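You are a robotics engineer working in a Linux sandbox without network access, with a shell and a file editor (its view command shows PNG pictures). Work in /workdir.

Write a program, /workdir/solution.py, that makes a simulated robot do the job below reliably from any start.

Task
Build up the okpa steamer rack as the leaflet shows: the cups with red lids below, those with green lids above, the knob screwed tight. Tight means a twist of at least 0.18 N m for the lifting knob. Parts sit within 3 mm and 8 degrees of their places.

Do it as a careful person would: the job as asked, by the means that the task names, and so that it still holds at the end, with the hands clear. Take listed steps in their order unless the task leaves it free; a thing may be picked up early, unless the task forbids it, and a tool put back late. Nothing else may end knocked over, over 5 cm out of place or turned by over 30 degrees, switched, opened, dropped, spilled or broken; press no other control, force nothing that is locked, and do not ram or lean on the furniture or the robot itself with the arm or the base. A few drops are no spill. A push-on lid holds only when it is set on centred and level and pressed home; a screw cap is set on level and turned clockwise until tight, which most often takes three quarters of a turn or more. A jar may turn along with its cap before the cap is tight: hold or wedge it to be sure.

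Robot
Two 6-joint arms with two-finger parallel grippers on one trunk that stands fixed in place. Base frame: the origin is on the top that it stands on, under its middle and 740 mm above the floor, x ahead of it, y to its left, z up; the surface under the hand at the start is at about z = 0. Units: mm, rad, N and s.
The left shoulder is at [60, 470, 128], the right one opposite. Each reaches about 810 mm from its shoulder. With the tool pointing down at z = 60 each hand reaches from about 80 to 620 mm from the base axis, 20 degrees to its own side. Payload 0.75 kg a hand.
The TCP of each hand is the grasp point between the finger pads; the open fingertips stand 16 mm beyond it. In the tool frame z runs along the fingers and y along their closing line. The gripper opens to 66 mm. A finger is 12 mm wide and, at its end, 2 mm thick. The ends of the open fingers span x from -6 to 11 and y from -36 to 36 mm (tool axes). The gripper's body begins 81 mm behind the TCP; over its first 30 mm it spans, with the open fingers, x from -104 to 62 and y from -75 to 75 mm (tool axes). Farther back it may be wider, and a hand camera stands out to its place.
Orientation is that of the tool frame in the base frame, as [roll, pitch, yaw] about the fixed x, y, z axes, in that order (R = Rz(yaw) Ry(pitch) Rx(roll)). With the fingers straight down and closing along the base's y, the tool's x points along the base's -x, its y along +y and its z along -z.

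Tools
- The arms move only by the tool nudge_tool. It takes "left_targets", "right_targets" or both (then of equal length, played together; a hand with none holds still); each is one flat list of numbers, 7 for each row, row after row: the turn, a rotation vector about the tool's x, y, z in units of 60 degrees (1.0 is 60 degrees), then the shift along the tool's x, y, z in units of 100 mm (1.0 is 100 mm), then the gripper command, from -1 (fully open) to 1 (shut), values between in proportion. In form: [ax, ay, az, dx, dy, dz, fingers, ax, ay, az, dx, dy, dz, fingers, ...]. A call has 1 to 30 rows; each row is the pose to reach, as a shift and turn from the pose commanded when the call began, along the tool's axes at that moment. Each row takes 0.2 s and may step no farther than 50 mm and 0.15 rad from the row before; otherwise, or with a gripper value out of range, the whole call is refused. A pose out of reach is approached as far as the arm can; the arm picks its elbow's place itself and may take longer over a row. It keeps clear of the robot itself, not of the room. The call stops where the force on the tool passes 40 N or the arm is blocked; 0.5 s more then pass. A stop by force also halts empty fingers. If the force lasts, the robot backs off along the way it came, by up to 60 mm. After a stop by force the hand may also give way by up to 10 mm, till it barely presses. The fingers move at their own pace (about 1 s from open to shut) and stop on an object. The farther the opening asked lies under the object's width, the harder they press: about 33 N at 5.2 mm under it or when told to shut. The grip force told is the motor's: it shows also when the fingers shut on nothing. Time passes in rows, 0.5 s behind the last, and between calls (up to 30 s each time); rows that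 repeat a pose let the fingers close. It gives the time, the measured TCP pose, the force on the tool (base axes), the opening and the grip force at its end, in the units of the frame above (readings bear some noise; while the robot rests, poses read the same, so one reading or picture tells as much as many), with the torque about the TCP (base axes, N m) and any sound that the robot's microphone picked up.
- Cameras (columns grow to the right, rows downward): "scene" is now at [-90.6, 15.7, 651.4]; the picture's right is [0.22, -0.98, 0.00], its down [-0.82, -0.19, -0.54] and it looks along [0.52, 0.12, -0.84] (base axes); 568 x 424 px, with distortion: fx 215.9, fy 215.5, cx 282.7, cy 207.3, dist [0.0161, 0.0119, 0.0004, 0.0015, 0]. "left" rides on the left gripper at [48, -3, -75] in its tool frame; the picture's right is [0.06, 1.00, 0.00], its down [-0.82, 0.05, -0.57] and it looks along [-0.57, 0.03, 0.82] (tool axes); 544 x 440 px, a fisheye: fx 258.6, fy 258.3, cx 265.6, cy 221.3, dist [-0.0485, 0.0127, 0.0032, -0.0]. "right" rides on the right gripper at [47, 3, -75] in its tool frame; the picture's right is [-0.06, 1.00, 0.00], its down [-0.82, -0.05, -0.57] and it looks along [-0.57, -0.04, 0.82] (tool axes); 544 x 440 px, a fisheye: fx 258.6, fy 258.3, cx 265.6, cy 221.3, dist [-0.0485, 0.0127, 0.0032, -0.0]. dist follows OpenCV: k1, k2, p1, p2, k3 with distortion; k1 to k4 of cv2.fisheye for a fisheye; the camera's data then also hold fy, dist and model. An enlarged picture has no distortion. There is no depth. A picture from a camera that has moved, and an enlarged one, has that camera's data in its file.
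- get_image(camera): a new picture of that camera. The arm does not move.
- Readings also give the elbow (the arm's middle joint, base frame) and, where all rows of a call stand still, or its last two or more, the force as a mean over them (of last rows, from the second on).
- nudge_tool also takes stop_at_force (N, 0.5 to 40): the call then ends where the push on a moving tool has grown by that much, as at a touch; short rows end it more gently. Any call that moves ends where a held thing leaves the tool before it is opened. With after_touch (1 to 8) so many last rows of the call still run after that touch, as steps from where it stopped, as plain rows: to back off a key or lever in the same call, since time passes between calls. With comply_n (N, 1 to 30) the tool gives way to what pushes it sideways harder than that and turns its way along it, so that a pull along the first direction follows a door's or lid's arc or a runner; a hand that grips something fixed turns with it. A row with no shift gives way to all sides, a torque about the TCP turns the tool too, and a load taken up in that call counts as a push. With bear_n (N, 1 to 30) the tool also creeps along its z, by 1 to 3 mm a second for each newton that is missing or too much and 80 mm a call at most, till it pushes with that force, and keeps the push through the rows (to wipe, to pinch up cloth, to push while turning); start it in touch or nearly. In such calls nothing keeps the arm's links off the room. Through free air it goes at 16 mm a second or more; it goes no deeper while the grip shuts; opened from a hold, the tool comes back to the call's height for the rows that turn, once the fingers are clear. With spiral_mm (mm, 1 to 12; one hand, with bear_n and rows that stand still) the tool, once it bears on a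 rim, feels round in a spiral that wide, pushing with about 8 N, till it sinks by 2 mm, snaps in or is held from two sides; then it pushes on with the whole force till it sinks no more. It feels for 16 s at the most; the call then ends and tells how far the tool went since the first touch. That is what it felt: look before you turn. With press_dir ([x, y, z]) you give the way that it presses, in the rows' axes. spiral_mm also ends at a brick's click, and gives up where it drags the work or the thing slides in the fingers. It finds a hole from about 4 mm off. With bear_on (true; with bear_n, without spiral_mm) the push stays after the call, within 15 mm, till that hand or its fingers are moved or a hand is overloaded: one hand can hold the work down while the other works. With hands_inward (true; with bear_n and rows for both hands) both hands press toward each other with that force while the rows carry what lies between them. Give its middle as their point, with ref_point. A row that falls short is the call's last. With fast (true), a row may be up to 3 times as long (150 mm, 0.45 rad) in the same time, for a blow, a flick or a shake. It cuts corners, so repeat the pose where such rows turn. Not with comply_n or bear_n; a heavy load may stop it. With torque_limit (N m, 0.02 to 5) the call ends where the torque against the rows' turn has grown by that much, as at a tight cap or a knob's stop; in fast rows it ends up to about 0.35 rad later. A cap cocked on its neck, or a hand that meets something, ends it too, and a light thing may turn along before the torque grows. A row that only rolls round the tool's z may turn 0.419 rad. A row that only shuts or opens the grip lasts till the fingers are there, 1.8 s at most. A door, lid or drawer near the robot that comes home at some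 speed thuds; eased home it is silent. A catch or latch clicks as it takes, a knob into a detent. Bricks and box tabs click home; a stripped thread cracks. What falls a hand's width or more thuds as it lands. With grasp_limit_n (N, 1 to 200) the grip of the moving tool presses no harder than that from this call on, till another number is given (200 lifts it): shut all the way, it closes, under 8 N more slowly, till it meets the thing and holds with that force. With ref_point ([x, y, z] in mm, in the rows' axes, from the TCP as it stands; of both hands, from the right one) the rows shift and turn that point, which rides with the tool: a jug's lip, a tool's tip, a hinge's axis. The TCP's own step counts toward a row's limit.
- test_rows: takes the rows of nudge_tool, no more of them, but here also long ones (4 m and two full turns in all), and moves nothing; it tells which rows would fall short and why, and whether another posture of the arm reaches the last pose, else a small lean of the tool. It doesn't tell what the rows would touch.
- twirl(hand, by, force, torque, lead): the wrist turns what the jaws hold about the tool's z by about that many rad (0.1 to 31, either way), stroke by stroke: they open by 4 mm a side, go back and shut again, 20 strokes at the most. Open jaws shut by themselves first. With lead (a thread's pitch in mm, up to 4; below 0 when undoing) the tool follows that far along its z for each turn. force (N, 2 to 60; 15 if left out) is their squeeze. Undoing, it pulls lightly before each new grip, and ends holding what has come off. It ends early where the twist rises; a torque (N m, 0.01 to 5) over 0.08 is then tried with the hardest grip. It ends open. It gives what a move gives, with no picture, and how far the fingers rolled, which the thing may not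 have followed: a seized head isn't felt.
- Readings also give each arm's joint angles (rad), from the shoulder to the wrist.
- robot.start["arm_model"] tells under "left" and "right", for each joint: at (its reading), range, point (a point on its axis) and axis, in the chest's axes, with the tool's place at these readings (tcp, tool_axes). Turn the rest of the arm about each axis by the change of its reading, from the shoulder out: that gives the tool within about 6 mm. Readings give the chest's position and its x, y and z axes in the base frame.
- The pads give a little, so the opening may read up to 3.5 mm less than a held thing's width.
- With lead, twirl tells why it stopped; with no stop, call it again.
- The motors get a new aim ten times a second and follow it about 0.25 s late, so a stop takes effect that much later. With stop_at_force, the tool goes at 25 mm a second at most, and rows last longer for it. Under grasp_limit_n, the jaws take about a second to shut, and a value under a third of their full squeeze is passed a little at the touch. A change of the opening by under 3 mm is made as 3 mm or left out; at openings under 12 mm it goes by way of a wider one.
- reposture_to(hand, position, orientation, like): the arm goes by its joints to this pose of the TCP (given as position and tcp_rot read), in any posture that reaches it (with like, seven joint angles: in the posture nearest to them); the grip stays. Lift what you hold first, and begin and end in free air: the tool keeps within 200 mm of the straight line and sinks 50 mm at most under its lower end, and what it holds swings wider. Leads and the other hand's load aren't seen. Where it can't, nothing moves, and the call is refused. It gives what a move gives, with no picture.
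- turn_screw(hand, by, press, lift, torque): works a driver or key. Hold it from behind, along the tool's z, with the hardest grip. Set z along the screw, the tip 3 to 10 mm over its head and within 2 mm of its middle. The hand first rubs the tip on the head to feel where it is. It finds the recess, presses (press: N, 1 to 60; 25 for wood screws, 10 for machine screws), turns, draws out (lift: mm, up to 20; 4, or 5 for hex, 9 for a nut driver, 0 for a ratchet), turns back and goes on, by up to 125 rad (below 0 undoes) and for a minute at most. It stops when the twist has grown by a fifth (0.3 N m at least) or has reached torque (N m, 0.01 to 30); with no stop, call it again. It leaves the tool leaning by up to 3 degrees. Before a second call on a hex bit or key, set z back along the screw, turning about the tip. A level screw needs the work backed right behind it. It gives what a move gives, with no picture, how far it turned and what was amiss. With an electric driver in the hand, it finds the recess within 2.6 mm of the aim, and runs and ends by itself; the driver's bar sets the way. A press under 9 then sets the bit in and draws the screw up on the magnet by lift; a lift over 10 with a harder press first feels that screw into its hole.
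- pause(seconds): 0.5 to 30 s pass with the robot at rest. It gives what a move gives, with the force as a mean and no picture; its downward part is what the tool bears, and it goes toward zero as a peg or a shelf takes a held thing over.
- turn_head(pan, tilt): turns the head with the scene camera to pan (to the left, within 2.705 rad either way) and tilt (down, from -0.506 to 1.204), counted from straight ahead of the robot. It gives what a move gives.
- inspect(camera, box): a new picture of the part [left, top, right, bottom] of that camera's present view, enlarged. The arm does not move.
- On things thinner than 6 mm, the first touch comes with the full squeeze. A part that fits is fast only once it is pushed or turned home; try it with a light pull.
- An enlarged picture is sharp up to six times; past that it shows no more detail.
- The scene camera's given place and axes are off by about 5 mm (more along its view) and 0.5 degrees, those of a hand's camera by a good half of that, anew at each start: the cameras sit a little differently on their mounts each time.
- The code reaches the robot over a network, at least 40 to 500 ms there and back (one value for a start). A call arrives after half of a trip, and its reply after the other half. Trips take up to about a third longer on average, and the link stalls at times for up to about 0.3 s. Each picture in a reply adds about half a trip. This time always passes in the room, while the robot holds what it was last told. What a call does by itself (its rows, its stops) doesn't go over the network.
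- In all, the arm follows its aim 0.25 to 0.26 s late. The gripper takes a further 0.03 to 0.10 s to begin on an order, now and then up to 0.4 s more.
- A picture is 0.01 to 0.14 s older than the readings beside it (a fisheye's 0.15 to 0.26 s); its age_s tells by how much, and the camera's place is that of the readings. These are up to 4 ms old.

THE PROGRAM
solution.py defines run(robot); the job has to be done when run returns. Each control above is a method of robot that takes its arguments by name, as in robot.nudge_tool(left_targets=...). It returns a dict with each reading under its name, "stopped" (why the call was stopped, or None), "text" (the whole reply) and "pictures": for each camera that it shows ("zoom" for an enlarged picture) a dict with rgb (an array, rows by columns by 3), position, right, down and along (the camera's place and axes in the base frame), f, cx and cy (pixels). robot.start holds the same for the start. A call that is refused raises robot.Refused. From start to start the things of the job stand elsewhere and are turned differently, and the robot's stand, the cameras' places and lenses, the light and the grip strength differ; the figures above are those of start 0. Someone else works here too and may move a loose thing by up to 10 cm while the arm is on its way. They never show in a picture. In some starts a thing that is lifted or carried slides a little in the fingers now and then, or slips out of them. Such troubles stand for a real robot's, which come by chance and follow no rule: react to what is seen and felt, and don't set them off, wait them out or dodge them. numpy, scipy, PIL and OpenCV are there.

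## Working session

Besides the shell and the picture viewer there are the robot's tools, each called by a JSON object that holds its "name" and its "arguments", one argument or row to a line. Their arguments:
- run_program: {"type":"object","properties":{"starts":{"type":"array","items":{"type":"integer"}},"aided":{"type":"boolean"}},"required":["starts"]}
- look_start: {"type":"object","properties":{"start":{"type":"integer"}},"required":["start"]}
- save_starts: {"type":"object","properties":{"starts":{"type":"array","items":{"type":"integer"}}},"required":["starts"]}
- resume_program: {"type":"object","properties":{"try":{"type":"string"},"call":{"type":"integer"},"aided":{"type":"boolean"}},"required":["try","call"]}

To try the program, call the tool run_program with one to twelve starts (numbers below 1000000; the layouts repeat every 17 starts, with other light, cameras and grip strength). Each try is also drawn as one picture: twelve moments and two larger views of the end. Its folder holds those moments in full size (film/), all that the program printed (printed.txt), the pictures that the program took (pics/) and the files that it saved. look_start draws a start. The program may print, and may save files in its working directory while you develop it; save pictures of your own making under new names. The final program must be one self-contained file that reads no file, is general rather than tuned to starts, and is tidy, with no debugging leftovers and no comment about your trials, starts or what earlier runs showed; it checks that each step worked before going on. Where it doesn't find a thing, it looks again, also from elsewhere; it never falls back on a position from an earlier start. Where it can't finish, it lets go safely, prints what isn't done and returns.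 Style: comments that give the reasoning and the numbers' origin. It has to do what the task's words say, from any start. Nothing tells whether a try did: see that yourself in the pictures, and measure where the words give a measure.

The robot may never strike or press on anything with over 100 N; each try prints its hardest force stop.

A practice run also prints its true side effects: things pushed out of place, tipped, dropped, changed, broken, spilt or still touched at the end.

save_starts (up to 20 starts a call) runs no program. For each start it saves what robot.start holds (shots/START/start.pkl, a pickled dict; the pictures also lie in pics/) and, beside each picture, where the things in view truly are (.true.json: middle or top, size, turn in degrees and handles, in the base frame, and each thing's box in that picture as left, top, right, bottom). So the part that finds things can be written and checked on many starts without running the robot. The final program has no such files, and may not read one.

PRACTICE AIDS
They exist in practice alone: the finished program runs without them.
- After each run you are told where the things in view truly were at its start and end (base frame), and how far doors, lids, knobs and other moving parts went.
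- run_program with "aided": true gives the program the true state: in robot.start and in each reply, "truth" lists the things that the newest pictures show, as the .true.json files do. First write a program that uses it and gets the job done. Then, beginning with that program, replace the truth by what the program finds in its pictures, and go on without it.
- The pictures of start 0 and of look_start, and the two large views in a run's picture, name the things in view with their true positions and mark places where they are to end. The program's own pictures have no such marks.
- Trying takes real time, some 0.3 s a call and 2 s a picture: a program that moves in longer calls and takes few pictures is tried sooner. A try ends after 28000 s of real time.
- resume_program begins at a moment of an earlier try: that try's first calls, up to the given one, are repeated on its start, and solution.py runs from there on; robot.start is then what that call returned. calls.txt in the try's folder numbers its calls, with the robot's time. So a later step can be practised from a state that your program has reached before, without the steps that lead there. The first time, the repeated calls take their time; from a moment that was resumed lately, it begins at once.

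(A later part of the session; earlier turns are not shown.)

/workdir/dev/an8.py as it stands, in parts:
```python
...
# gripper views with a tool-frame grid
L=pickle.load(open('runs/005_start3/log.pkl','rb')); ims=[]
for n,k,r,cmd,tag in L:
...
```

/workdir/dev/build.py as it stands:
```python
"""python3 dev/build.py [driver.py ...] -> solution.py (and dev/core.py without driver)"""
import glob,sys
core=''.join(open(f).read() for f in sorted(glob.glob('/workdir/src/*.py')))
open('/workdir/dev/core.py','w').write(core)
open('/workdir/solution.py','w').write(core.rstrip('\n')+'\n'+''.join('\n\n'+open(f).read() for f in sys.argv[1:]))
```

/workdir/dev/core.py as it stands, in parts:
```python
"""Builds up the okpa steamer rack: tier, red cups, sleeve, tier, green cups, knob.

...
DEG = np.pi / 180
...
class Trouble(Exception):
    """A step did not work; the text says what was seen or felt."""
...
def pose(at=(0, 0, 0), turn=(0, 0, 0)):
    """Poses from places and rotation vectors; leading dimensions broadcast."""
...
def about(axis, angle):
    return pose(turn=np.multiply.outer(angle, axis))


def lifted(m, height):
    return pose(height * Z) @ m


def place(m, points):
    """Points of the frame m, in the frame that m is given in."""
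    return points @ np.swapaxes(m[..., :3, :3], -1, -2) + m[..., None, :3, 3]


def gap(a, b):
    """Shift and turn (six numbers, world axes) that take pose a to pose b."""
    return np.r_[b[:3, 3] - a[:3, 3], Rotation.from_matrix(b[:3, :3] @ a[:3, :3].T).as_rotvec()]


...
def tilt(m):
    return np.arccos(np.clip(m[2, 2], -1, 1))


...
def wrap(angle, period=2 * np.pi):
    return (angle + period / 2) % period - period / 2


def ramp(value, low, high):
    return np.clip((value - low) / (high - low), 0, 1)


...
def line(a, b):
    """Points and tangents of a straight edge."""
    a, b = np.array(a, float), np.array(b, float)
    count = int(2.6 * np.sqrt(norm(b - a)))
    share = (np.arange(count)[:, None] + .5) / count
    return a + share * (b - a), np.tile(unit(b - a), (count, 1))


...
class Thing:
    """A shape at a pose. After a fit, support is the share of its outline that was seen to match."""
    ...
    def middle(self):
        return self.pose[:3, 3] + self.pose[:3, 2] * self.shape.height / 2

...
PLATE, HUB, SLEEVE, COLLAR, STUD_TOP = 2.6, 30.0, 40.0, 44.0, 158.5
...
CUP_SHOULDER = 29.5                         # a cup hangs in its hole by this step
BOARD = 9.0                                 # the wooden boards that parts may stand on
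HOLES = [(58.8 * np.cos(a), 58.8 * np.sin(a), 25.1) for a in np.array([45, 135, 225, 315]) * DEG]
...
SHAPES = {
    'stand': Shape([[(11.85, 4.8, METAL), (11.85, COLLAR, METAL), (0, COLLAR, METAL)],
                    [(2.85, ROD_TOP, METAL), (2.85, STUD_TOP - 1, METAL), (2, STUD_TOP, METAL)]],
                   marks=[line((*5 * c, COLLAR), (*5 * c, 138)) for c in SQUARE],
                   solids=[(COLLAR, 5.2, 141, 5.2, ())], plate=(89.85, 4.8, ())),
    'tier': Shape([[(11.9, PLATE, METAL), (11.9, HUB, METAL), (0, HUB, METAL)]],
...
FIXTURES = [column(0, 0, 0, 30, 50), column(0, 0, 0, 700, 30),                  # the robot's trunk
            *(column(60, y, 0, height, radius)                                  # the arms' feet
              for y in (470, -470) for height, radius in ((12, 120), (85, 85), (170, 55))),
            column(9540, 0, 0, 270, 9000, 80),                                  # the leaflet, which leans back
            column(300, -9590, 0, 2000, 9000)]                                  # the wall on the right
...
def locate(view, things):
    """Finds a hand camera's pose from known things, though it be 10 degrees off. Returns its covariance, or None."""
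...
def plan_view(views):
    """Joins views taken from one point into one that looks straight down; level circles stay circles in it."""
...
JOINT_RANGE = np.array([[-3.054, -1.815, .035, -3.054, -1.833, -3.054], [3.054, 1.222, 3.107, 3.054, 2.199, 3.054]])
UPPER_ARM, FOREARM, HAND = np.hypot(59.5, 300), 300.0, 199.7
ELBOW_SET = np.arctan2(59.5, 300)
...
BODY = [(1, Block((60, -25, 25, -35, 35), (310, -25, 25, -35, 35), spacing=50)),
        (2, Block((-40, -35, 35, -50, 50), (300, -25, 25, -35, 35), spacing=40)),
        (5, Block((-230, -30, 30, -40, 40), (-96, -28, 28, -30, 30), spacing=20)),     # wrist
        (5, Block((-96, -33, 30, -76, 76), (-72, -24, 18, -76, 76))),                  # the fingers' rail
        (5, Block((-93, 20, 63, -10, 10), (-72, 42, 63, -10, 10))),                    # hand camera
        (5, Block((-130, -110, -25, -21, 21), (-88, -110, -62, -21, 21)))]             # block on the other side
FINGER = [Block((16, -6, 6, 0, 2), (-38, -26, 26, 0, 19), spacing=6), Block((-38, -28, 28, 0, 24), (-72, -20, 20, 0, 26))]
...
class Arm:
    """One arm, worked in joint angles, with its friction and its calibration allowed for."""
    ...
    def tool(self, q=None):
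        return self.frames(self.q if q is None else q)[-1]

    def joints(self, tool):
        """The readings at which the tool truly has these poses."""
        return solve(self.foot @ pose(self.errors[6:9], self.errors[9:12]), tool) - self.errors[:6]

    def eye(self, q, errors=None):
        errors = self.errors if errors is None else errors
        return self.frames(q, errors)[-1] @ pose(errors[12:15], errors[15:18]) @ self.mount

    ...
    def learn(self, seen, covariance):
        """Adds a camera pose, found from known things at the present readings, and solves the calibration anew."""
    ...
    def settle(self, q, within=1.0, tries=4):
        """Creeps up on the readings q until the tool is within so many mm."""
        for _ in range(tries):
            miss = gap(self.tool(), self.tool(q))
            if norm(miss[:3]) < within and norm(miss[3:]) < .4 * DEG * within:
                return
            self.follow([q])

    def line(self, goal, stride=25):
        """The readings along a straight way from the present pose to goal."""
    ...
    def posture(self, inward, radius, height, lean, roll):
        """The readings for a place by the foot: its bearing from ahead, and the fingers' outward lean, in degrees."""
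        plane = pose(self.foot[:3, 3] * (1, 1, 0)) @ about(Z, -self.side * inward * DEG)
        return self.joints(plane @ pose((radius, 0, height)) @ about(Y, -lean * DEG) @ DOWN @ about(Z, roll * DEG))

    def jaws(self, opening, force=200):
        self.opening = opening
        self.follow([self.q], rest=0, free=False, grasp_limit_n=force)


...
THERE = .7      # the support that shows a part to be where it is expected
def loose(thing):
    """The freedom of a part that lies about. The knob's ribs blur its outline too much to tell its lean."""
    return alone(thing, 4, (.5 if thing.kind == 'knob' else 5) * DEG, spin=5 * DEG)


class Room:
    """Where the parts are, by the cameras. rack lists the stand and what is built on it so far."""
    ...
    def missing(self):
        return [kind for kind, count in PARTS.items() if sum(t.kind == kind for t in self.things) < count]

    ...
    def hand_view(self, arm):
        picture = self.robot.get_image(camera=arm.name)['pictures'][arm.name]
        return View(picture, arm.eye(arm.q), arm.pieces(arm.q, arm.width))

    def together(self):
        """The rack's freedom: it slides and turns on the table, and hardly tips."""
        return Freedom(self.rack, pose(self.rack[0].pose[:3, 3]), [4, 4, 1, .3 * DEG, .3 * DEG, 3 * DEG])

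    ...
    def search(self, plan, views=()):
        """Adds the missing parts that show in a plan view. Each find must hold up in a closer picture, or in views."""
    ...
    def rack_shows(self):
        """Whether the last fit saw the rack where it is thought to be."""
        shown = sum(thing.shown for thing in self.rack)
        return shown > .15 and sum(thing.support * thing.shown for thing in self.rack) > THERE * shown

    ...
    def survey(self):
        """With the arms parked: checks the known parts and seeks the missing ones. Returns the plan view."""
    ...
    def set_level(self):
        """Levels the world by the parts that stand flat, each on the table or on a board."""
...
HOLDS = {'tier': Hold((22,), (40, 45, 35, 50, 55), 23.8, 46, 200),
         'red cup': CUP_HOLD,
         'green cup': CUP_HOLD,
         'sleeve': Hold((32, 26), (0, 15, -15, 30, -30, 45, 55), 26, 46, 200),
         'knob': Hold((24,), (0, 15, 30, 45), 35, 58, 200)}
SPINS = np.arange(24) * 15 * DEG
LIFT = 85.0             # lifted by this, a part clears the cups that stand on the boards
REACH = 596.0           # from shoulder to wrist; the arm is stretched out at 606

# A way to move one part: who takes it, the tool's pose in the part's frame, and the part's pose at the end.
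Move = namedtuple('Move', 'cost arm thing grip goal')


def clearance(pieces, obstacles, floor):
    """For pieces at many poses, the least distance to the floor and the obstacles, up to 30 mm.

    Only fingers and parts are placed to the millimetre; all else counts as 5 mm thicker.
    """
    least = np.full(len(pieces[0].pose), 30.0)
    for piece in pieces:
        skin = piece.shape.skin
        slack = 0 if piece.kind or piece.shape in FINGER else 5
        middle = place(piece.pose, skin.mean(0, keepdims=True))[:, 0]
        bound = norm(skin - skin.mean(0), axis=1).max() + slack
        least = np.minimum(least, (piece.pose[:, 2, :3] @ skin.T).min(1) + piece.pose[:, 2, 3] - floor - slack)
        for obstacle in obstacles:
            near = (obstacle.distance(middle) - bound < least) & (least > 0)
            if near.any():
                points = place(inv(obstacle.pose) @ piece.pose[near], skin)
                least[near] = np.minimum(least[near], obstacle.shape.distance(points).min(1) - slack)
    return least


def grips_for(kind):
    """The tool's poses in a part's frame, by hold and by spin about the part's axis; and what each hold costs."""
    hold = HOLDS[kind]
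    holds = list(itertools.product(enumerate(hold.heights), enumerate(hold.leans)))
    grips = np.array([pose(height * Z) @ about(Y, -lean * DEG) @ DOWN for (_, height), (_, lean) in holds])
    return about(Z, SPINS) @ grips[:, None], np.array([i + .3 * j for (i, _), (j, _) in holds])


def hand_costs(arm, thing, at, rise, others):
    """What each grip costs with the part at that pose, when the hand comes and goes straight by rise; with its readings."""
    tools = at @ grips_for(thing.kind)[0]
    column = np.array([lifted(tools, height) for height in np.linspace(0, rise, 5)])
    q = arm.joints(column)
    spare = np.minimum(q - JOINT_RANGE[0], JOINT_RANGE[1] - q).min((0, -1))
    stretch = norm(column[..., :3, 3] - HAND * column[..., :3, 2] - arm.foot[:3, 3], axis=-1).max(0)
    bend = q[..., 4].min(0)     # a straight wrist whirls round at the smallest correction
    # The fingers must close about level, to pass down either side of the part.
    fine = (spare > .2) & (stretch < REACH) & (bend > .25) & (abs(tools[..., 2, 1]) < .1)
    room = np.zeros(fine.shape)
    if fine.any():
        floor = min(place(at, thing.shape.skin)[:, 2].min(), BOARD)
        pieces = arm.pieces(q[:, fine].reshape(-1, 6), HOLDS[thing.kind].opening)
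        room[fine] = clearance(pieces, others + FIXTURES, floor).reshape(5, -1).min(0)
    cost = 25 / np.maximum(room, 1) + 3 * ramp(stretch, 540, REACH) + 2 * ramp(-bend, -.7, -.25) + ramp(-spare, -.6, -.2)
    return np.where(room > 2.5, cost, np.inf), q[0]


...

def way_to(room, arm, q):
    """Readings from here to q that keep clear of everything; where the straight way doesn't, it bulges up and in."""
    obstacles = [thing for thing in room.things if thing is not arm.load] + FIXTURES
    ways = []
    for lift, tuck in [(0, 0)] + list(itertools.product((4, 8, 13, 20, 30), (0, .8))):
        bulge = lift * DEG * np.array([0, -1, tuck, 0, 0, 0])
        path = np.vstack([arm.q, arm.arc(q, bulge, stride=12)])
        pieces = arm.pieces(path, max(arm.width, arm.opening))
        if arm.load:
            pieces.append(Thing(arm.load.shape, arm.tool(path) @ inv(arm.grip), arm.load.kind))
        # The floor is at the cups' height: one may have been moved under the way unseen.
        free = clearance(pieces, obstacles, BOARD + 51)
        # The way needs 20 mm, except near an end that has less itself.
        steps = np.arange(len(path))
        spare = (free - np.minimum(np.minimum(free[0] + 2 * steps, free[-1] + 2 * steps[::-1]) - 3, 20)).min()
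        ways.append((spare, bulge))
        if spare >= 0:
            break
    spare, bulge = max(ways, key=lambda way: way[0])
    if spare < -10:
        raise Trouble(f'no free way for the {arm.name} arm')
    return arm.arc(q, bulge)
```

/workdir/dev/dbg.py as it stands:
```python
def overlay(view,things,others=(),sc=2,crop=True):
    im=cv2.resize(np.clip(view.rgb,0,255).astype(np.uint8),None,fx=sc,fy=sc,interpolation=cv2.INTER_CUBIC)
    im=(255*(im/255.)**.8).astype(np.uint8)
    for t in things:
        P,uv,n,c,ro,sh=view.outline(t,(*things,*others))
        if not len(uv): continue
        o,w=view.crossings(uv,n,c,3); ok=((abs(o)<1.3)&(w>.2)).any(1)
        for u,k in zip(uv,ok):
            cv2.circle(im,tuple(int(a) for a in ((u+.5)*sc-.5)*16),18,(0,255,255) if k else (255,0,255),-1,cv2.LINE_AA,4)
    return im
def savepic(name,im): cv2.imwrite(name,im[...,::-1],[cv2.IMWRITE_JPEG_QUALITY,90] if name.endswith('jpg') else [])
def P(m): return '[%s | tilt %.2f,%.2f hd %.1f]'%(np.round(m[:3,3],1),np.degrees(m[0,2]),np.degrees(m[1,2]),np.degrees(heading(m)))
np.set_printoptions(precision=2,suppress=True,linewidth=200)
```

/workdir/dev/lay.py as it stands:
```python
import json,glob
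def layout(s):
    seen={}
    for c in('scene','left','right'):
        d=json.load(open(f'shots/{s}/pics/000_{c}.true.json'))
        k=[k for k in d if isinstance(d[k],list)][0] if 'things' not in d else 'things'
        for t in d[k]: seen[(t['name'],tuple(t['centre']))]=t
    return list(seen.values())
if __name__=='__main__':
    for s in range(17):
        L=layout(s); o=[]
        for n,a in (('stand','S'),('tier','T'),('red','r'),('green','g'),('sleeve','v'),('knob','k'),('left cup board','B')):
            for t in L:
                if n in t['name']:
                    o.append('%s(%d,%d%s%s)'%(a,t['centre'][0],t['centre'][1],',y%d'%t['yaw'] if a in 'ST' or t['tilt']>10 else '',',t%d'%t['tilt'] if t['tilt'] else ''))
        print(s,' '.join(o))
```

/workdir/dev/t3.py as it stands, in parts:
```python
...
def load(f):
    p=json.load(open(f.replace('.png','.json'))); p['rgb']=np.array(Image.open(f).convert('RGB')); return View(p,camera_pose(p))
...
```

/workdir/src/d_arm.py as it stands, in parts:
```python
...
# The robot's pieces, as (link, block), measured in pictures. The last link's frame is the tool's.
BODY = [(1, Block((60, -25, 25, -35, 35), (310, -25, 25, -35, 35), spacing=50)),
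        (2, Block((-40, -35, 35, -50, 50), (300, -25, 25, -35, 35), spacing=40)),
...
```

```bash
cd /workdir && python3 - <<'E'
p='src/f_plan.py'; s=open(p).read()
a=s.index("def hand_costs("); b=s.index("def way_to(")
s=s[:a]+'''def on_rod(room, at):
    return norm((at - room.rack[0].pose)[:2, 3]) < 20


def rise_for(room, at):
    """How far a part goes straight up from that pose, or down to it: clear of the stud if it is on the rod."""
    return room.rack[0].pose[2, 3] + STUD_TOP + 22 - at[2, 3] if on_rod(room, at) else LIFT


def hand_costs(room, arm, thing, at, grips):
    """What each grip costs with the part at that pose, the straight way up from it included; and its readings."""
    tools = at @ grips
    q = arm.joints(np.array([lifted(tools, height) for height in np.linspace(0, rise_for(room, at), 5)]))
    spare = np.minimum(q - JOINT_RANGE[0], JOINT_RANGE[1] - q).min((0, -1))
    stretch = 2 * FOREARM * np.cos((q[..., 2] + arm.errors[2] - ELBOW_SET).min(0) / 2)
    bend = q[..., 4].min(0)     # a straight wrist whirls round at the smallest correction
    # The fingers must close about level, to pass down either side of the part.
    fine = (spare > .2) & (stretch < REACH) & (bend > .25) & (abs(tools[..., 2, 1]) < .1)
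    free = np.zeros(fine.shape)
    if fine.any():
        floor = min(place(at, thing.shape.skin)[:, 2].min(), BOARD)
        pieces = arm.pieces(q[:, fine].reshape(-1, 6), HOLDS[thing.kind].opening)
        others = [other for other in room.things if other is not thing]
        free[fine] = clearance(pieces, others + FIXTURES, floor).reshape(5, -1).min(0)
    cost = 25 / np.maximum(free, 1) + 3 * ramp(stretch, 535, REACH) + 2 * ramp(-bend, -.7, -.25) + ramp(-spare, -.6, -.2)
    return np.where(free > 2.5, cost, np.inf), np.nan_to_num(q[0])


def may_spin(room, thing, goal, angles):
    """By which angles a part may end up spun against its goal: any, but for a tier's square hole on the rod."""
    return (abs(wrap(angles, np.pi / 2)) < .01) | (thing.kind != 'tier' or not on_rod(room, goal))


def plan_take(room, thing, goals):
    """The best arm and grip for taking a part to one of the goals, or None."""
    if thing.kind != 'tier':        # a round part's frame is spun till its y is level, as the fingers must close
        thing.pose = thing.pose @ about(Z, np.arctan2(-thing.pose[2, 1], -thing.pose[2, 0]))
    grips, hold_costs = grips_for(thing.kind)
    options = []
    for arm in room.arms:
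        take, q_take = hand_costs(room, arm, thing, thing.pose, grips)
        holds = np.isfinite(take).any(1)
        for goal in goals:
            if thing.kind == 'knob' and on_rod(room, goal):     # it is twirled about the tool's own axis
                holds[1:] = False
            if holds.any():
                put, q_put = hand_costs(room, arm, thing, goal, grips[holds])
                swing = abs(q_put[:, :, None] - q_take[holds, None]).sum(-1)
                cost = put[:, :, None] + take[holds, None] + hold_costs[holds, None, None] + .3 * swing
                cost[:, ~may_spin(room, thing, goal, SPINS[:, None] - SPINS)] = np.inf
                hold, _, spin = np.unravel_index(cost.argmin(), cost.shape)
                options.append((cost.min(), arm, grips[holds][hold, spin]))
    cost, arm, grip = min(options, key=lambda option: option[0], default=(np.inf, None, None))
    return (arm, grip) if np.isfinite(cost) else None


def plan_put(room, arm, goals):
    """The best end pose for the part that the arm holds, as it sits in the fingers now; or None."""
    options = []
    for goal in goals:
        cost, q = hand_costs(room, arm, arm.load, goal, about(Z, SPINS) @ arm.grip)
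        cost = np.where(may_spin(room, arm.load, goal, SPINS), cost + .3 * abs(q - arm.q).sum(1), np.inf)
        options.append((cost.min(), goal @ about(Z, SPINS[cost.argmin()])))
    cost, goal = min(options, key=lambda option: option[0], default=(np.inf, None))
    return goal if np.isfinite(cost) else None


'''+s[b:]
a=s.index("\n# A way to move one part"); b=s.index("\n\ndef clearance")
s=s[:a]+s[b:]
s=s.replace("REACH = 596.0           # from shoulder to wrist; the arm is stretched out at 606","REACH = 590.0           # from shoulder to wrist, where 600 is the arm stretched out")
open(p,'w').write(s)
E
cat > src/g_job.py <<'E'
# --------------------------------------------------------------------- job

ORDER = ['tier'] + ['red cup'] * 4 + ['sleeve', 'tier'] + ['green cup'] * 4 + ['knob']      # as on the leaflet

# Postures for Arm.posture. Parked, a hand hides none of the table from the scene camera.
# The lookouts pass over all the parts, and move every joint well, so that its zero can be told from the others'.
PARK = (0, 270, 260, 0, 0)
LOOKOUTS = [(10, 300, 230, 0, 0), (5, 380, 170, 10, 80), (30, 330, 220, -10, -90), (55, 420, 240, 15, -100),
            (60, 450, 230, 35, 0), (62, 440, 235, 0, 110), (80, 280, 190, -5, 50), (25, 280, 160, 30, 0)]


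class Job:
    def __init__(self, robot):
        self.robot, self.room = robot, Room(robot)

    def travel(self, arm, q):
        arm.follow(way_to(self.room, arm, q), rest=3)

    def park(self, arm):
        self.travel(arm, arm.posture(*PARK))

    def calibrate(self, arm):
        room = self.room
        for lookout in LOOKOUTS:
            self.travel(arm, arm.posture(*lookout))
            view = room.hand_view(arm)
            covariance = locate(view, [thing for thing in room.things if thing.shape.radius > 20])
            if covariance is not None:
                arm.learn(view.pose, covariance)
                if room.missing():
                    room.search(plan_view([view]), [view])
        self.park(arm)

    def prepare(self):
        for arm in self.room.arms:
            self.park(arm)
        self.room.survey()
        self.room.set_level()
        for arm in self.room.arms:
            self.calibrate(arm)

    def places(self, kind):
        """The free places for the next part."""
        rack = self.room.rack
        if 'cup' not in kind:
            height = COLLAR + sum(thing.shape.height for thing in rack if thing.kind in ('tier', 'sleeve'))
            return [rack[0].pose @ pose(height * Z)]
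        tier = [thing for thing in rack if thing.kind == 'tier'][-1]
        holes = [tier.pose @ pose((x, y, PLATE - CUP_SHOULDER)) for x, y, _ in HOLES]
        return [hole for hole in holes if all(norm((thing.pose - hole)[:3, 3]) > 20 for thing in rack)]

    def take(self, arm, thing, grip):
        room, hold = self.room, HOLDS[thing.kind]
        rise = rise_for(room, thing.pose)
        arm.opening = hold.opening
        self.travel(arm, arm.joints(lifted(thing.pose @ grip, rise)))
        for height in (32, 0):
            drift = room.look(arm, [thing], loose(thing))
            if thing.support < THERE:
                raise Trouble(f'the {thing.kind} is no longer where it was')
            goal = lifted(drift @ thing.pose @ grip, height)
            arm.follow(arm.line(goal, 12))
        arm.settle(arm.joints(goal))
        arm.jaws(0, hold.force)
        if not -5 < arm.width - hold.width < 3:
            raise Trouble(f'the fingers closed to {arm.width:.0f} mm on the {thing.kind}')
        arm.load, arm.grip = thing, grip
        arm.follow(arm.line(lifted(arm.tool(), rise), 15))
        room.look(arm, [], None)

    def aim(self, arm, target, within):
        """Brings the load to target, a pose in the stand's frame, by looking and correcting."""
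        room = self.room
        for _ in range(5):
            room.look(arm, room.rack, room.together())
            if not room.rack_shows() or arm.load.support < THERE:
                raise Trouble('the rack or the part over it is not where it was')
            goal = room.rack[0].pose @ target
            miss = gap(arm.load.pose, goal)
            if norm(miss[:2]) < within and norm(miss[3:]) < within * DEG:
                return
            arm.settle(arm.joints(goal @ arm.grip), within / 2)

    def put(self, arm, goal):
        room, thing = self.room, arm.load
        rise = rise_for(room, goal)
        seat = inv(room.rack[0].pose) @ goal
        self.travel(arm, arm.joints(lifted(goal, rise) @ arm.grip))
        hover = rise - 16 if on_rod(room, goal) else CUP_SHOULDER + 10
        self.aim(arm, lifted(seat, rise), 3)
        arm.follow(arm.line(room.rack[0].pose @ lifted(seat, hover) @ arm.grip, 12))
        self.aim(arm, lifted(seat, hover), 1 if thing.kind == 'tier' else 1.5)
        if thing.kind == 'knob':
            return
        arm.follow(arm.line(room.rack[0].pose @ lifted(seat, hover - 30) @ arm.grip, 3), free=False)
        arm.follow(arm.line(room.rack[0].pose @ lifted(seat, -1) @ arm.grip, 6), free=False)
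        arm.load = None
        arm.jaws(HOLDS[thing.kind].opening)
        arm.follow(arm.line(lifted(arm.tool(), rise), 15))
        thing.pose = room.rack[0].pose @ seat
        room.look(arm, room.rack, room.together())
        room.look(arm, [thing], loose(thing))
        room.rack.append(thing)

    def step(self):
        room = self.room
        kind = ORDER[len(room.rack) - 1]
        places = self.places(kind)
        for thing in sorted((t for t in room.things if t.kind == kind and t not in room.rack), key=lambda t: tilt(t.pose)):
            taker = plan_take(room, thing, places)
            if taker:
                break
        else:
            raise Trouble('no plan')
        arm, grip = taker
        for other in room.arms:
            if other is not arm:
                self.park(other)
        self.take(arm, thing, grip)
        goal = plan_put(room, arm, places)
        if goal is None:
            raise Trouble('no put')
        self.put(arm, goal)
E
cat > dev/rec.py <<'E'
# ---- development only: recorder, checkpoints, overlays
import pickle, time, os, io
LOG=[]
def say(*a): print('[%d]'%len(LOG),*a,flush=True)
class Recorder:
    def __init__(s,robot): s.r=robot; s.start=robot.start; s.Refused=robot.Refused; s.truth=robot.start.get('truth')
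    def __getattr__(s,name):
        f=getattr(s.r,name)
        def call(**kw):
            r=f(**kw); small=dict(r); small['pictures']={k:{a:b for a,b in p.items() if a!='rgb'} for k,p in r.get('pictures',{}).items()}
            LOG.append((name,kw,small))
            if r.get('truth'): s.truth=r['truth']
            if r.get('stopped'): say('STOP',name,r['stopped'])
            return r
        return call
_blocks=FINGER+[b for _,b in BODY]
class _P(pickle.Pickler):
    def persistent_id(s,o):
        if isinstance(o,Recorder): return 'robot'
        if isinstance(o,Shape):
            for k,v in SHAPES.items():
                if v is o: return k
        if isinstance(o,type) and o.__name__ in('Job','Room','Arm','Thing'): return 'class '+o.__name__
class _U(pickle.Unpickler):
    def persistent_load(s,i): return s.robot if i=='robot' else globals()[i[6:]] if i.startswith('class ') else SHAPES[i]
def checkpoint(job,tag=''):
    with open('cp_%03d%s.pkl'%(len(LOG),tag),'wb') as f: _P(f).dump(job)
def restore(path,robot):
    u=_U(open(path,'rb')); u.robot=robot; return u.load()
_fit=fit; LAST={}
def fit(views,things,freedoms,others=(),span=8):
    LAST.update(views=views,things=things,others=others); return _fit(views,things,freedoms,others,span)
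_look=Room.look
def look(self,arm,subject,*a,**k):
    before=[t.pose for t in subject[:1]]; g0=arm.grip
    d=_look(self,arm,subject,*a,**k)
    ims=[overlay(v,LAST['things'],LAST['others'],1) for v in LAST['views']]
    H=max(i.shape[0] for i in ims); savepic('look_%03d.jpg'%len(LOG),np.hstack([np.pad(i,((0,H-i.shape[0]),(0,0),(0,0))) for i in ims]))
    if VERBOSE:
        g=gap(arm.tool(),inv(d)@arm.tool()); o='look %s drift %s %s'%(arm.name[0],g[:3].round(1),(g[3:]/DEG).round(1))
        if subject: g=gap(before[0],subject[0].pose); o+=' | %s %.2f by %s %s'%(subject[0].kind,subject[0].support,g[:3].round(1),(g[3:]/DEG).round(1))
        if arm.load: g=gap(np.eye(4),inv(arm.grip)@g0); o+=' | load %.2f by %s %s'%(arm.load.support,g[:3].round(1),(g[3:]/DEG).round(1))
        say(o)
    return d
Room.look=look
_follow=Arm.follow
def follow(self,path,*a,**k):
    _follow(self,path,*a,**k)
    if VERBOSE>1 or VERBOSE and k.get('free') is False:
        g=gap(self.tool(path[-1]),self.tool()); say('move',self.name[0],len(path),'z %.1f'%self.tool()[2,3],'miss',g[:3].round(1),(g[3:]/DEG).round(1),'F',self.reply[self.name+'_ft_force'],'w',self.width,self.reply[self.name+'_grip_force'])
Arm.follow=follow
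VERBOSE=1
def sounds():
    for i,(n,k,r) in enumerate(LOG):
        if r.get('sound') or r.get('sounds'): print('sound',i+1,r.get('sound') or r.get('sounds'))
E
cat > dev/x5.py <<'E'
def run(robot):
    global VERBOSE
    rec=Recorder(robot); job=Job(rec)
    try:
        job.prepare(); checkpoint(job)
        say(' '.join('%s %.2f'%(t.kind,t.support) for t in job.room.things),[len(a.sightings) for a in job.room.arms])
        say('stand',P(job.room.rack[0].pose))
        VERBOSE=2
        for k in range(2):
            job.step(); checkpoint(job); say('done',job.room.rack[-1].kind,P(inv(job.room.rack[0].pose)@job.room.rack[-1].pose))
    except Trouble as e: say('TROUBLE',e)
    finally: pickle.dump(LOG,open('log.pkl','wb'))
E
python3 dev/build.py dev/dbg.py dev/rec.py dev/x5.py
cat > dev/t13.py <<'E'
# offline planner test on true layouts
from core import *
exec(open('/workdir/dev/dbg.py').read())
from lay import layout
import pickle,time,sys
KEY={'stand':'stand','tier':'tier','red cup':'red okpa','green cup':'green okpa','sleeve':'sleeve','knob':'knob'}
def fake(s):
    class R: start=pickle.load(open(f'shots/{s}/start.pkl','rb'))
    job=Job(R); room=job.room
    for l in layout(s):
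        for k,v in KEY.items():
            if v in l['name']:
                sh=SHAPES[k]; m=pose(l['centre'])@about(Z,l['yaw']*DEG)@about(Y,l['tilt']*DEG)@pose(-sh.height/2*Z)
                m=lifted(m,l['foot_top_z'][0]-place(m,sh.skin)[:,2].min())
                t=Thing(sh,m,k); room.things.append(t)
                if k=='stand': room.rack.append(t)
    for a in room.arms: a.q=a.posture(*PARK)
    return job
if __name__=='__main__':
  for s in map(int,sys.argv[1:]):
    job=fake(s); room=job.room; o=[]; t0=time.time()
    for kind in ORDER:
        places=job.places(kind); C=sorted((t for t in room.things if t.kind==kind and t not in room.rack),key=lambda t:tilt(t.pose))
        for thing in C:
            tk=plan_take(room,thing,places)
            if tk: break
        if not tk: thing=C[0]; o.append('%s:NONE%s'%(kind[0],thing.middle[:2].round())); thing.pose=places[0]; room.rack.append(thing); continue
        arm,grip=tk; note=''
        for a in room.arms:
            if a is not arm:
                try: way_to(room,a,a.posture(*PARK))
                except Trouble: note+='!park'
                a.q=a.posture(*PARK)
        arm.opening=HOLDS[kind].opening; q=arm.joints(lifted(thing.pose@grip,LIFT))
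        try: way_to(room,arm,q)
        except Trouble: note+='!to'
        arm.q=q; arm.load,arm.grip=thing,grip; goal=plan_put(room,arm,places); q=arm.joints(lifted(goal,rise_for(room,goal))@grip)
        try: way_to(room,arm,q)
        except Trouble: note+='!put'
        arm.q=q; arm.load=None; thing.pose=goal; room.rack.append(thing)
        o.append('%s:%s%.0f%s'%(kind[0],arm.name[0],np.degrees(np.arctan2(grip[2,0],-grip[2,2])),note))
    print(s,' '.join(o),'%.0fs'%(time.time()-t0),flush=True)
E
(python3 dev/t13.py 0 1 2 3 4 5 6 7 8 > /tmp/a.txt 2>&1 &  python3 dev/t13.py 9 10 11 12 13 14 15 16 > /tmp/b.txt 2>&1; wait; cat /tmp/a.txt /tmp/b.txt)
```

```text
0 t:l-40!to!put r:l-55!to r:l-45!to!put r:NONE[ 261. -224.] r:NONE[328. -68.] s:NONE[473. 154.] t:NONE[ 425. -278.] g:l-55!to g:l-55 g:NONE[ 238. -303.] g:NONE[111. -66.] k:NONE[484.  76.] 6s
1 t:l-45!to r:l-55!to!put r:l-45 r:NONE[ 248. -199.] r:NONE[488. -35.] s:l-30 t:NONE[ 414. -372.] g:r-45!park!to!put g:l-55!park!to g:l-55!to g:NONE[ 234. -110.] k:NONE[ 387. -163.] 6s
2 t:l-35!to r:l-55!to!put r:l-55!to r:NONE[ 228. -261.] r:NONE[481.  48.] s:NONE[468. 153.] t:NONE[ 432. -328.] g:r-45!park!to!put g:l-55!park!to!put g:NONE[ 205. -130.] g:NONE[501. -56.] k:NONE[423. -86.] 5s
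3 t:l-45!to!put r:l-55!to r:l-55!to r:NONE[489.  88.] r:NONE[ 259. -102.] s:NONE[426. 279.] t:NONE[ 443. -281.] g:l-55!put g:l-55!to!put g:NONE[ 133. -242.] g:NONE[373. 270.] k:NONE[393. -60.] 5s
4 t:l-40!to r:l-55!put r:l-45!to!put r:NONE[ 270. -268.] r:NONE[483.  55.] s:NONE[489. 143.] t:NONE[ 479. -290.] g:r-45!park!to!put g:l-55!park!to g:NONE[330. 190.] g:NONE[ 152. -110.] k:NONE[ 507. -134.] 5s
5 t:NONE[ 467. -346.] r:l-45!to r:r-45!park!to r:NONE[256. 375.] r:NONE[493. -44.] s:NONE[491.  50.] t:l-40!park!to g:r-45!park!to!put g:l-55!park!to g:r-55!park!to g:NONE[359. 167.] k:NONE[ 461. -153.] 6s
6 t:l-40!to r:l-55!to!put r:r-45!park!to r:l-45!park!to r:NONE[ 352. -146.] s:NONE[469. 148.] t:r-45!park!to g:r-55 g:r-45!to g:l-55!park!to g:l-55!to!put k:NONE[481. -13.] 7s
7 t:NONE[454. 297.] r:r-45!to r:r-45 r:NONE[ 23. 119.] r:NONE[235. 216.] s:NONE[498.  72.] t:r-40 g:l-55!park!to g:r-55!park!to g:r-55!to!put g:NONE[ 79. 289.] k:NONE[ 409. -225.] 7s
8 t:l-35!to r:l-55 r:l-55 r:NONE[ 238. -215.] r:NONE[ 479. -117.] s:NONE[484. 188.] t:NONE[ 412. -316.] g:l-55!to!put g:NONE[ 238. -303.] g:NONE[495.  54.] g:NONE[163. -71.] k:NONE[477. -20.] 4s
9 t:l-40!to r:l-55!to!put r:l-45!to r:NONE[ 231. -259.] r:NONE[348. -65.] s:NONE[466. -19.] t:NONE[ 419. -391.] g:r-45!park!to!put g:l-55!park!to!put g:l-0 g:NONE[ 233. -135.] k:NONE[ 498. -116.] 6s
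10 t:r-40!to r:l-45!park!to r:r-55!park!to r:r30!put r:NONE[ 33. 331.] s:NONE[489.  77.] t:l-45!park!to g:r-55!park!to g:l-55!park!to g:r-55!park!to g:l-45!park!to k:NONE[489.   4.] 8s
11 t:l-40!to!put r:l-55!to!put r:l-55!to!put r:NONE[ 238. -165.] r:NONE[336. -55.] s:NONE[484.  73.] t:NONE[ 425. -267.] g:l-55!to!put g:l-45!to!put g:NONE[ 107. -245.] g:NONE[112. -34.] k:NONE[506. -28.] 6s
12 t:l-40!to r:l-55!to!put r:l-55!to!put r:NONE[  20. -296.] r:NONE[444. -90.] s:l-15 t:NONE[ 485. -334.] g:r-45!park!to!put g:l-55!park!to g:NONE[ 258. -262.] g:NONE[482. -22.] k:NONE[499. 116.] 6s
13 t:l-40!to!put r:l-55!to r:l-45!to!put r:NONE[ 238. -165.] r:NONE[334.  45.] s:NONE[490. 205.] t:NONE[ 443. -248.] g:l-0 g:l-55!to!put g:NONE[ 151. -267.] g:NONE[154. -16.] k:NONE[464. -53.] 5s
14 t:r-35!to r:l-45!park!to!put r:r-55!park!to r:r-55 r:NONE[130. 148.] s:NONE[460.  75.] t:NONE[479. 303.] g:r-55!to!put g:l-45!park!to g:r-55!park!to!put g:l-55!park!to k:NONE[466. -57.] 7s
15 t:l-40!to r:l-55!to!put r:r-45!park!to r:l-45!park!to r:NONE[475.  61.] s:NONE[472. 138.] t:r-50!park!to g:r-45!to g:l-55!park!to g:r-45!park!to g:NONE[404. 163.] k:NONE[488. -38.] 7s
16 t:NONE[424. 384.] r:l-45!to r:r-45!park!to r:NONE[478.  33.] r:NONE[139. 303.] s:l-55!park!to t:r-45!park!to g:r-55!to g:l-55!park!to g:r-45!park!to g:l-45!park!to k:NONE[494. -44.] 7s
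```

```bash
cd /workdir && sed -i 's/BODY = \[(1, Block((60, -25/BODY = [(1, Block((110, -25/' src/d_arm.py && sed -i 's/np.arctan2(grip\[2,0\]/np.arctan2(-grip[2,0]/' dev/t13.py && python3 dev/build.py dev/dbg.py dev/rec.py dev/x5.py
(python3 dev/t13.py 0 1 2 3 4 5 6 7 8 > /tmp/a.txt 2>&1 &  python3 dev/t13.py 9 10 11 12 13 14 15 16 > /tmp/b.txt 2>&1; wait; cat /tmp/a.txt /tmp/b.txt)
```

```text
0 t:r55 r:r55 r:l0 r:l55 r:l0 s:l15 t:l45 g:r55 g:l0 g:l55 g:l0 k:NONE[484.  76.] 7s
1 t:l45 r:l0 r:r55 r:l0 r:r55 s:l15 t:r50 g:r55 g:l0 g:l55 g:r55 k:NONE[ 387. -163.] 7s
2 t:l45 r:l0 r:r55 r:l0 r:r55 s:l15 t:r45 g:r55 g:r55 g:r45 g:l0 k:NONE[423. -86.] 7s
3 t:l45 r:l0 r:l55 r:l0 r:l55 s:NONE[426. 279.] t:r50 g:r55 g:r55!put g:l0 g:NONE[373. 270.] k:NONE[393. -60.] 7s
4 t:l45 r:l0 r:r55 r:l0 r:r45 s:l15 t:r45 g:r55 g:l0 g:l55 g:NONE[ 152. -110.] k:NONE[ 507. -134.] 6s
5 t:r45 r:l0 r:r55 r:l55 r:l45 s:l30 t:l45 g:r55 g:l55 g:r55 g:l45 k:NONE[ 461. -153.] 6s
6 t:r45 r:l0 r:r0 r:l0 r:r55 s:l15 t:l45 g:r55 g:r55 g:l55 g:l55 k:NONE[481. -13.] 7s
7 t:l45 r:l55 r:r0 r:l55 r:r-15 s:l30 t:r45 g:l55 g:r55 g:l55 g:r55 k:NONE[ 409. -225.] 5s
8 t:r55 r:l0 r:r55 r:l0 r:r55 s:l0 t:l40 g:r55 g:l0 g:r55 g:NONE[163. -71.] k:NONE[477. -20.] 3s
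9 t:l45 r:l0 r:l0 r:r55 r:NONE[348. -65.] s:r30 t:r40 g:r55 g:l0 g:r55 g:l0 k:NONE[ 498. -116.] 7s
10 t:l45 r:l55 r:l55 r:r0 r:r0 s:l30 t:r45 g:r0 g:l55 g:r55 g:l55 k:NONE[489.   4.] 7s
11 t:l45 r:l0 r:r55 r:l0 r:l55 s:l30 t:r55 g:r55 g:l0 g:l0 g:l0 k:NONE[506. -28.] 8s
12 t:l45 r:l0 r:r55 r:l0 r:r55 s:l0 t:r45 g:r55 g:l0 g:r55 g:l55 k:l0 6s
13 t:l45 r:r55 r:l0 r:l55 r:NONE[334.  45.] s:l0 t:r50 g:l55 g:l0 g:r55 g:NONE[ 151. -267.] k:NONE[464. -53.] 6s
14 t:l45 r:l55 r:r0 r:r55 r:r0 s:NONE[460.  75.] t:r45 g:r0 g:l55 g:r55 g:l55 k:NONE[466. -57.] 6s
15 t:l45 r:l0 r:r55 r:l0 r:r55 s:l15 t:r45 g:r55 g:l0 g:r55 g:NONE[404. 163.] k:NONE[488. -38.] 6s
16 t:l45 r:l0 r:r55 r:l55 r:NONE[139. 303.] s:l30 t:r45 g:r55 g:l55 g:r55 g:l55 k:NONE[494. -44.] 6s
```

{"name": "run_program", "arguments": {
  "starts": [46],
  "aided": true
}}

```text
start 46: the program ran to its end; ended at 91 s after 58 calls; force stops 0; side effects: none; picture: runs/008_start46/film.png
truly, at the start (base frame, mm): steamer stand middle [271.0, 97.0, 80.0], turned 176.0 degrees; steamer tier middle [396.0, 396.0, 24.0], turned 93.0 degrees; red okpa cup middle [204.0, 465.0, 35.0], turned 103.0 degrees; red okpa cup middle [20.0, -296.0, 26.0], turned 34.0 degrees; red okpa cup middle [66.0, 237.0, 26.0], turned 124.0 degrees; red okpa cup middle [444.0, -90.0, 25.0], turned -176.0 degrees; steamer tier middle [485.0, -333.0, 24.0], turned 95.0 degrees; green okpa cup middle [261.0, -362.0, 35.0], turned 149.0 degrees; green okpa cup middle [238.0, 379.0, 35.0], turned 130.0 degrees; green okpa cup middle [258.0, -261.0, 35.0], turned -175.0 degrees; green okpa cup middle [482.0, -22.0, 26.0], turned -22.0 degrees; spacer sleeve middle [325.0, 266.0, 29.0], turned 6.0 degrees; lifting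 knob middle [499.0, 116.0, 14.0], turned 27.0 degrees; yellow t-shirt middle [300.0, 644.0, 35.0], its own corners (two of the hem, then the upper outer ends) [[295.0, 563.0, 2.0], [277.0, 639.0, 1.0], [398.0, 661.0, 1.0], [227.0, 583.0, 3.0]], the middle of its top edge [352.0, 736.0, 2.0], 17% lying open; left cup board middle [360.0, 365.0, 5.0], turned -90.0 degrees; right cup board middle [355.0, -281.0, 5.0], turned -91.0 degrees
truly, at the end (base frame, mm): steamer stand middle [271.0, 97.0, 80.0], turned 176.0 degrees; steamer tier middle [396.0, 396.0, 24.0], turned 93.0 degrees; red okpa cup middle [204.0, 465.0, 35.0], turned 103.0 degrees; red okpa cup middle [20.0, -296.0, 26.0], turned 34.0 degrees; red okpa cup middle [66.0, 237.0, 26.0], turned 124.0 degrees; red okpa cup middle [444.0, -90.0, 25.0], turned -176.0 degrees; steamer tier middle [485.0, -333.0, 24.0], turned 95.0 degrees; green okpa cup middle [261.0, -362.0, 35.0], turned 149.0 degrees; green okpa cup middle [238.0, 379.0, 35.0], turned 130.0 degrees; green okpa cup middle [258.0, -261.0, 35.0], turned -175.0 degrees; green okpa cup middle [482.0, -22.0, 26.0], turned -22.0 degrees; spacer sleeve middle [325.0, 266.0, 29.0], turned 6.0 degrees; lifting knob middle [499.0, 116.0, 14.0], turned 27.0 degrees; left cup board middle [360.0, 365.0, 5.0], turned -90.0 degrees; yellow t-shirt middle [300.0, 644.0, 35.0], its own corners (two of the hem, then the upper outer ends) [[295.0, 563.0, 2.0], [277.0, 639.0, 1.0], [398.0, 661.0, 1.0], [227.0, 583.0, 3.0]], the middle of its top edge [352.0, 736.0, 2.0], 17% lying open; right cup board middle [355.0, -281.0, 5.0], turned -91.0 degrees
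[58] TROUBLE no free way for the right arm
```

```bash
cd /workdir && cat > dev/replay.py <<'E'
"""offline replay of a run: from replay import *; job,rec=replay('runs/008_start46', cp=None)"""
import sys,glob,json,os,pickle
sys.path.insert(0,'/workdir/dev')
exec(open('/workdir/dev/core.py').read()); exec(open('/workdir/dev/dbg.py').read()); exec(open('/workdir/dev/rec.py').read())
class End(Exception): pass
class Fake:
    class Refused(Exception): pass
    def __init__(s,run,at=0):
        s.run=run; s.log=pickle.load(open(run+'/log.pkl','rb')); s.i=at
        s.files=sorted(glob.glob(run+'/pics/*.png')); s.byc={}
        k=3
        for i,(n,kw,r) in enumerate(s.log):
            for c in r['pictures']: s.byc[i,c]=s.files[k]; k+=1
        s.start=s.first()
    def rgb(s,f): return cv2.imread(f)[...,::-1].copy()
    def first(s):
        st=pickle.load(open(s.run+'/start.pkl','rb'))
        for c,p in st['pictures'].items(): p['rgb']=s.rgb(glob.glob(s.run+'/pics/000_%s.png'%c)[0])
        return st
    def __getattr__(s,name):
        def call(**kw):
            if s.i>=len(s.log) or s.log[s.i][0]!=name: raise End('log has %s at %d, asked %s'%(s.log[s.i][0] if s.i<len(s.log) else None,s.i,name))
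            r=dict(s.log[s.i][2]); r['pictures']={c:dict(p,rgb=s.rgb(s.byc[s.i,c])) for c,p in r['pictures'].items()}; s.i+=1
            return r
        return call
def replay(run,cp=None):
    run=os.path.abspath(run); os.makedirs('/tmp/rp',exist_ok=True); os.chdir('/tmp/rp')
    fake=Fake(run,cp or 0); rec=Recorder(fake); LOG[:]=fake.log[:fake.i]
    return (restore(glob.glob(run+'/cp_%03d*.pkl'%cp)[0],rec) if cp else Job(rec)),fake
E
python3 - <<'E'
p='/workdir/dev/rec.py'; s=open(p).read()
s=s.replace("s.truth=robot.start.get('truth')\n","s.truth=robot.start.get('truth'); pickle.dump(dict(robot.start,pictures={k:{a:b for a,b in p.items() if a!='rgb'} for k,p in robot.start['pictures'].items()}),open('start.pkl','wb'))\n",1)
open(p,'w').write(s)
E
ls runs/008_start46 runs/008_start46/pics | head -20; tail -8 runs/008_start46/calls.txt
cat > dev/t14.py <<'E'
from t13 import *
job=fake(12); room=job.room
for a in room.arms:
    for L in LOOKOUTS+[PARK]:
        q=a.posture(*L)
        free=clearance(a.pieces(q[None],66),room.things+FIXTURES,60)
        try: n=len(way_to(room,a,q))
        except Trouble as e: n=e
        print(a.name,L,free,n); a.q=q
E
python3 dev/t14.py
```

```text
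runs/008_start46:
calls.txt
film
film.png
log.pkl
pics
printed.txt
solution.py

runs/008_start46/pics:
000_left.json
000_left.png
000_right.json
000_right.png
000_scene.json
000_scene.png
006_zoom.json
006_zoom.png
007_zoom.json
007_zoom.png
51 76.3 s nudge_tool
52 76.3 s get_image
53 81.0 s nudge_tool
54 81.1 s get_image
55 86.1 s nudge_tool
56 86.2 s get_image
57 90.4 s nudge_tool
58 90.5 s get_image
left (10, 300, 230, 0, 0) [30.] 3
left (5, 380, 170, 10, 80) [30.] 11
left (30, 330, 220, -10, -90) [30.] 21
left (55, 420, 240, 15, -100) [30.] 6
left (60, 450, 230, 35, 0) [30.] 15
left (62, 440, 235, 0, 110) [30.] 17
left (80, 280, 190, -5, 50) [30.] 7
left (25, 280, 160, 30, 0) [30.] 16
left (0, 270, 260, 0, 0) [30.] 7
right (10, 300, 230, 0, 0) [30.] 3
right (5, 380, 170, 10, 80) [30.] 13
right (30, 330, 220, -10, -90) [30.] 27
right (55, 420, 240, 15, -100) [30.] 7
right (60, 450, 230, 35, 0) [30.] 14
right (62, 440, 235, 0, 110) [30.] 16
right (80, 280, 190, -5, 50) [28.82] 12
right (25, 280, 160, 30, 0) [10.69] no free way for the right arm
right (0, 270, 260, 0, 0) [30.] 7
```

```bash
cd /workdir && sed -i 's/(25, 280, 160, 30, 0)\]/(20, 350, 170, 30, 0)]/' src/g_job.py && python3 dev/build.py dev/dbg.py dev/rec.py dev/x5.py && python3 dev/t14.py | tail -3
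```

```text
right (80, 280, 190, -5, 50) [28.82] 12
right (20, 350, 170, 30, 0) [30.] 10
right (0, 270, 260, 0, 0) [30.] 6
```

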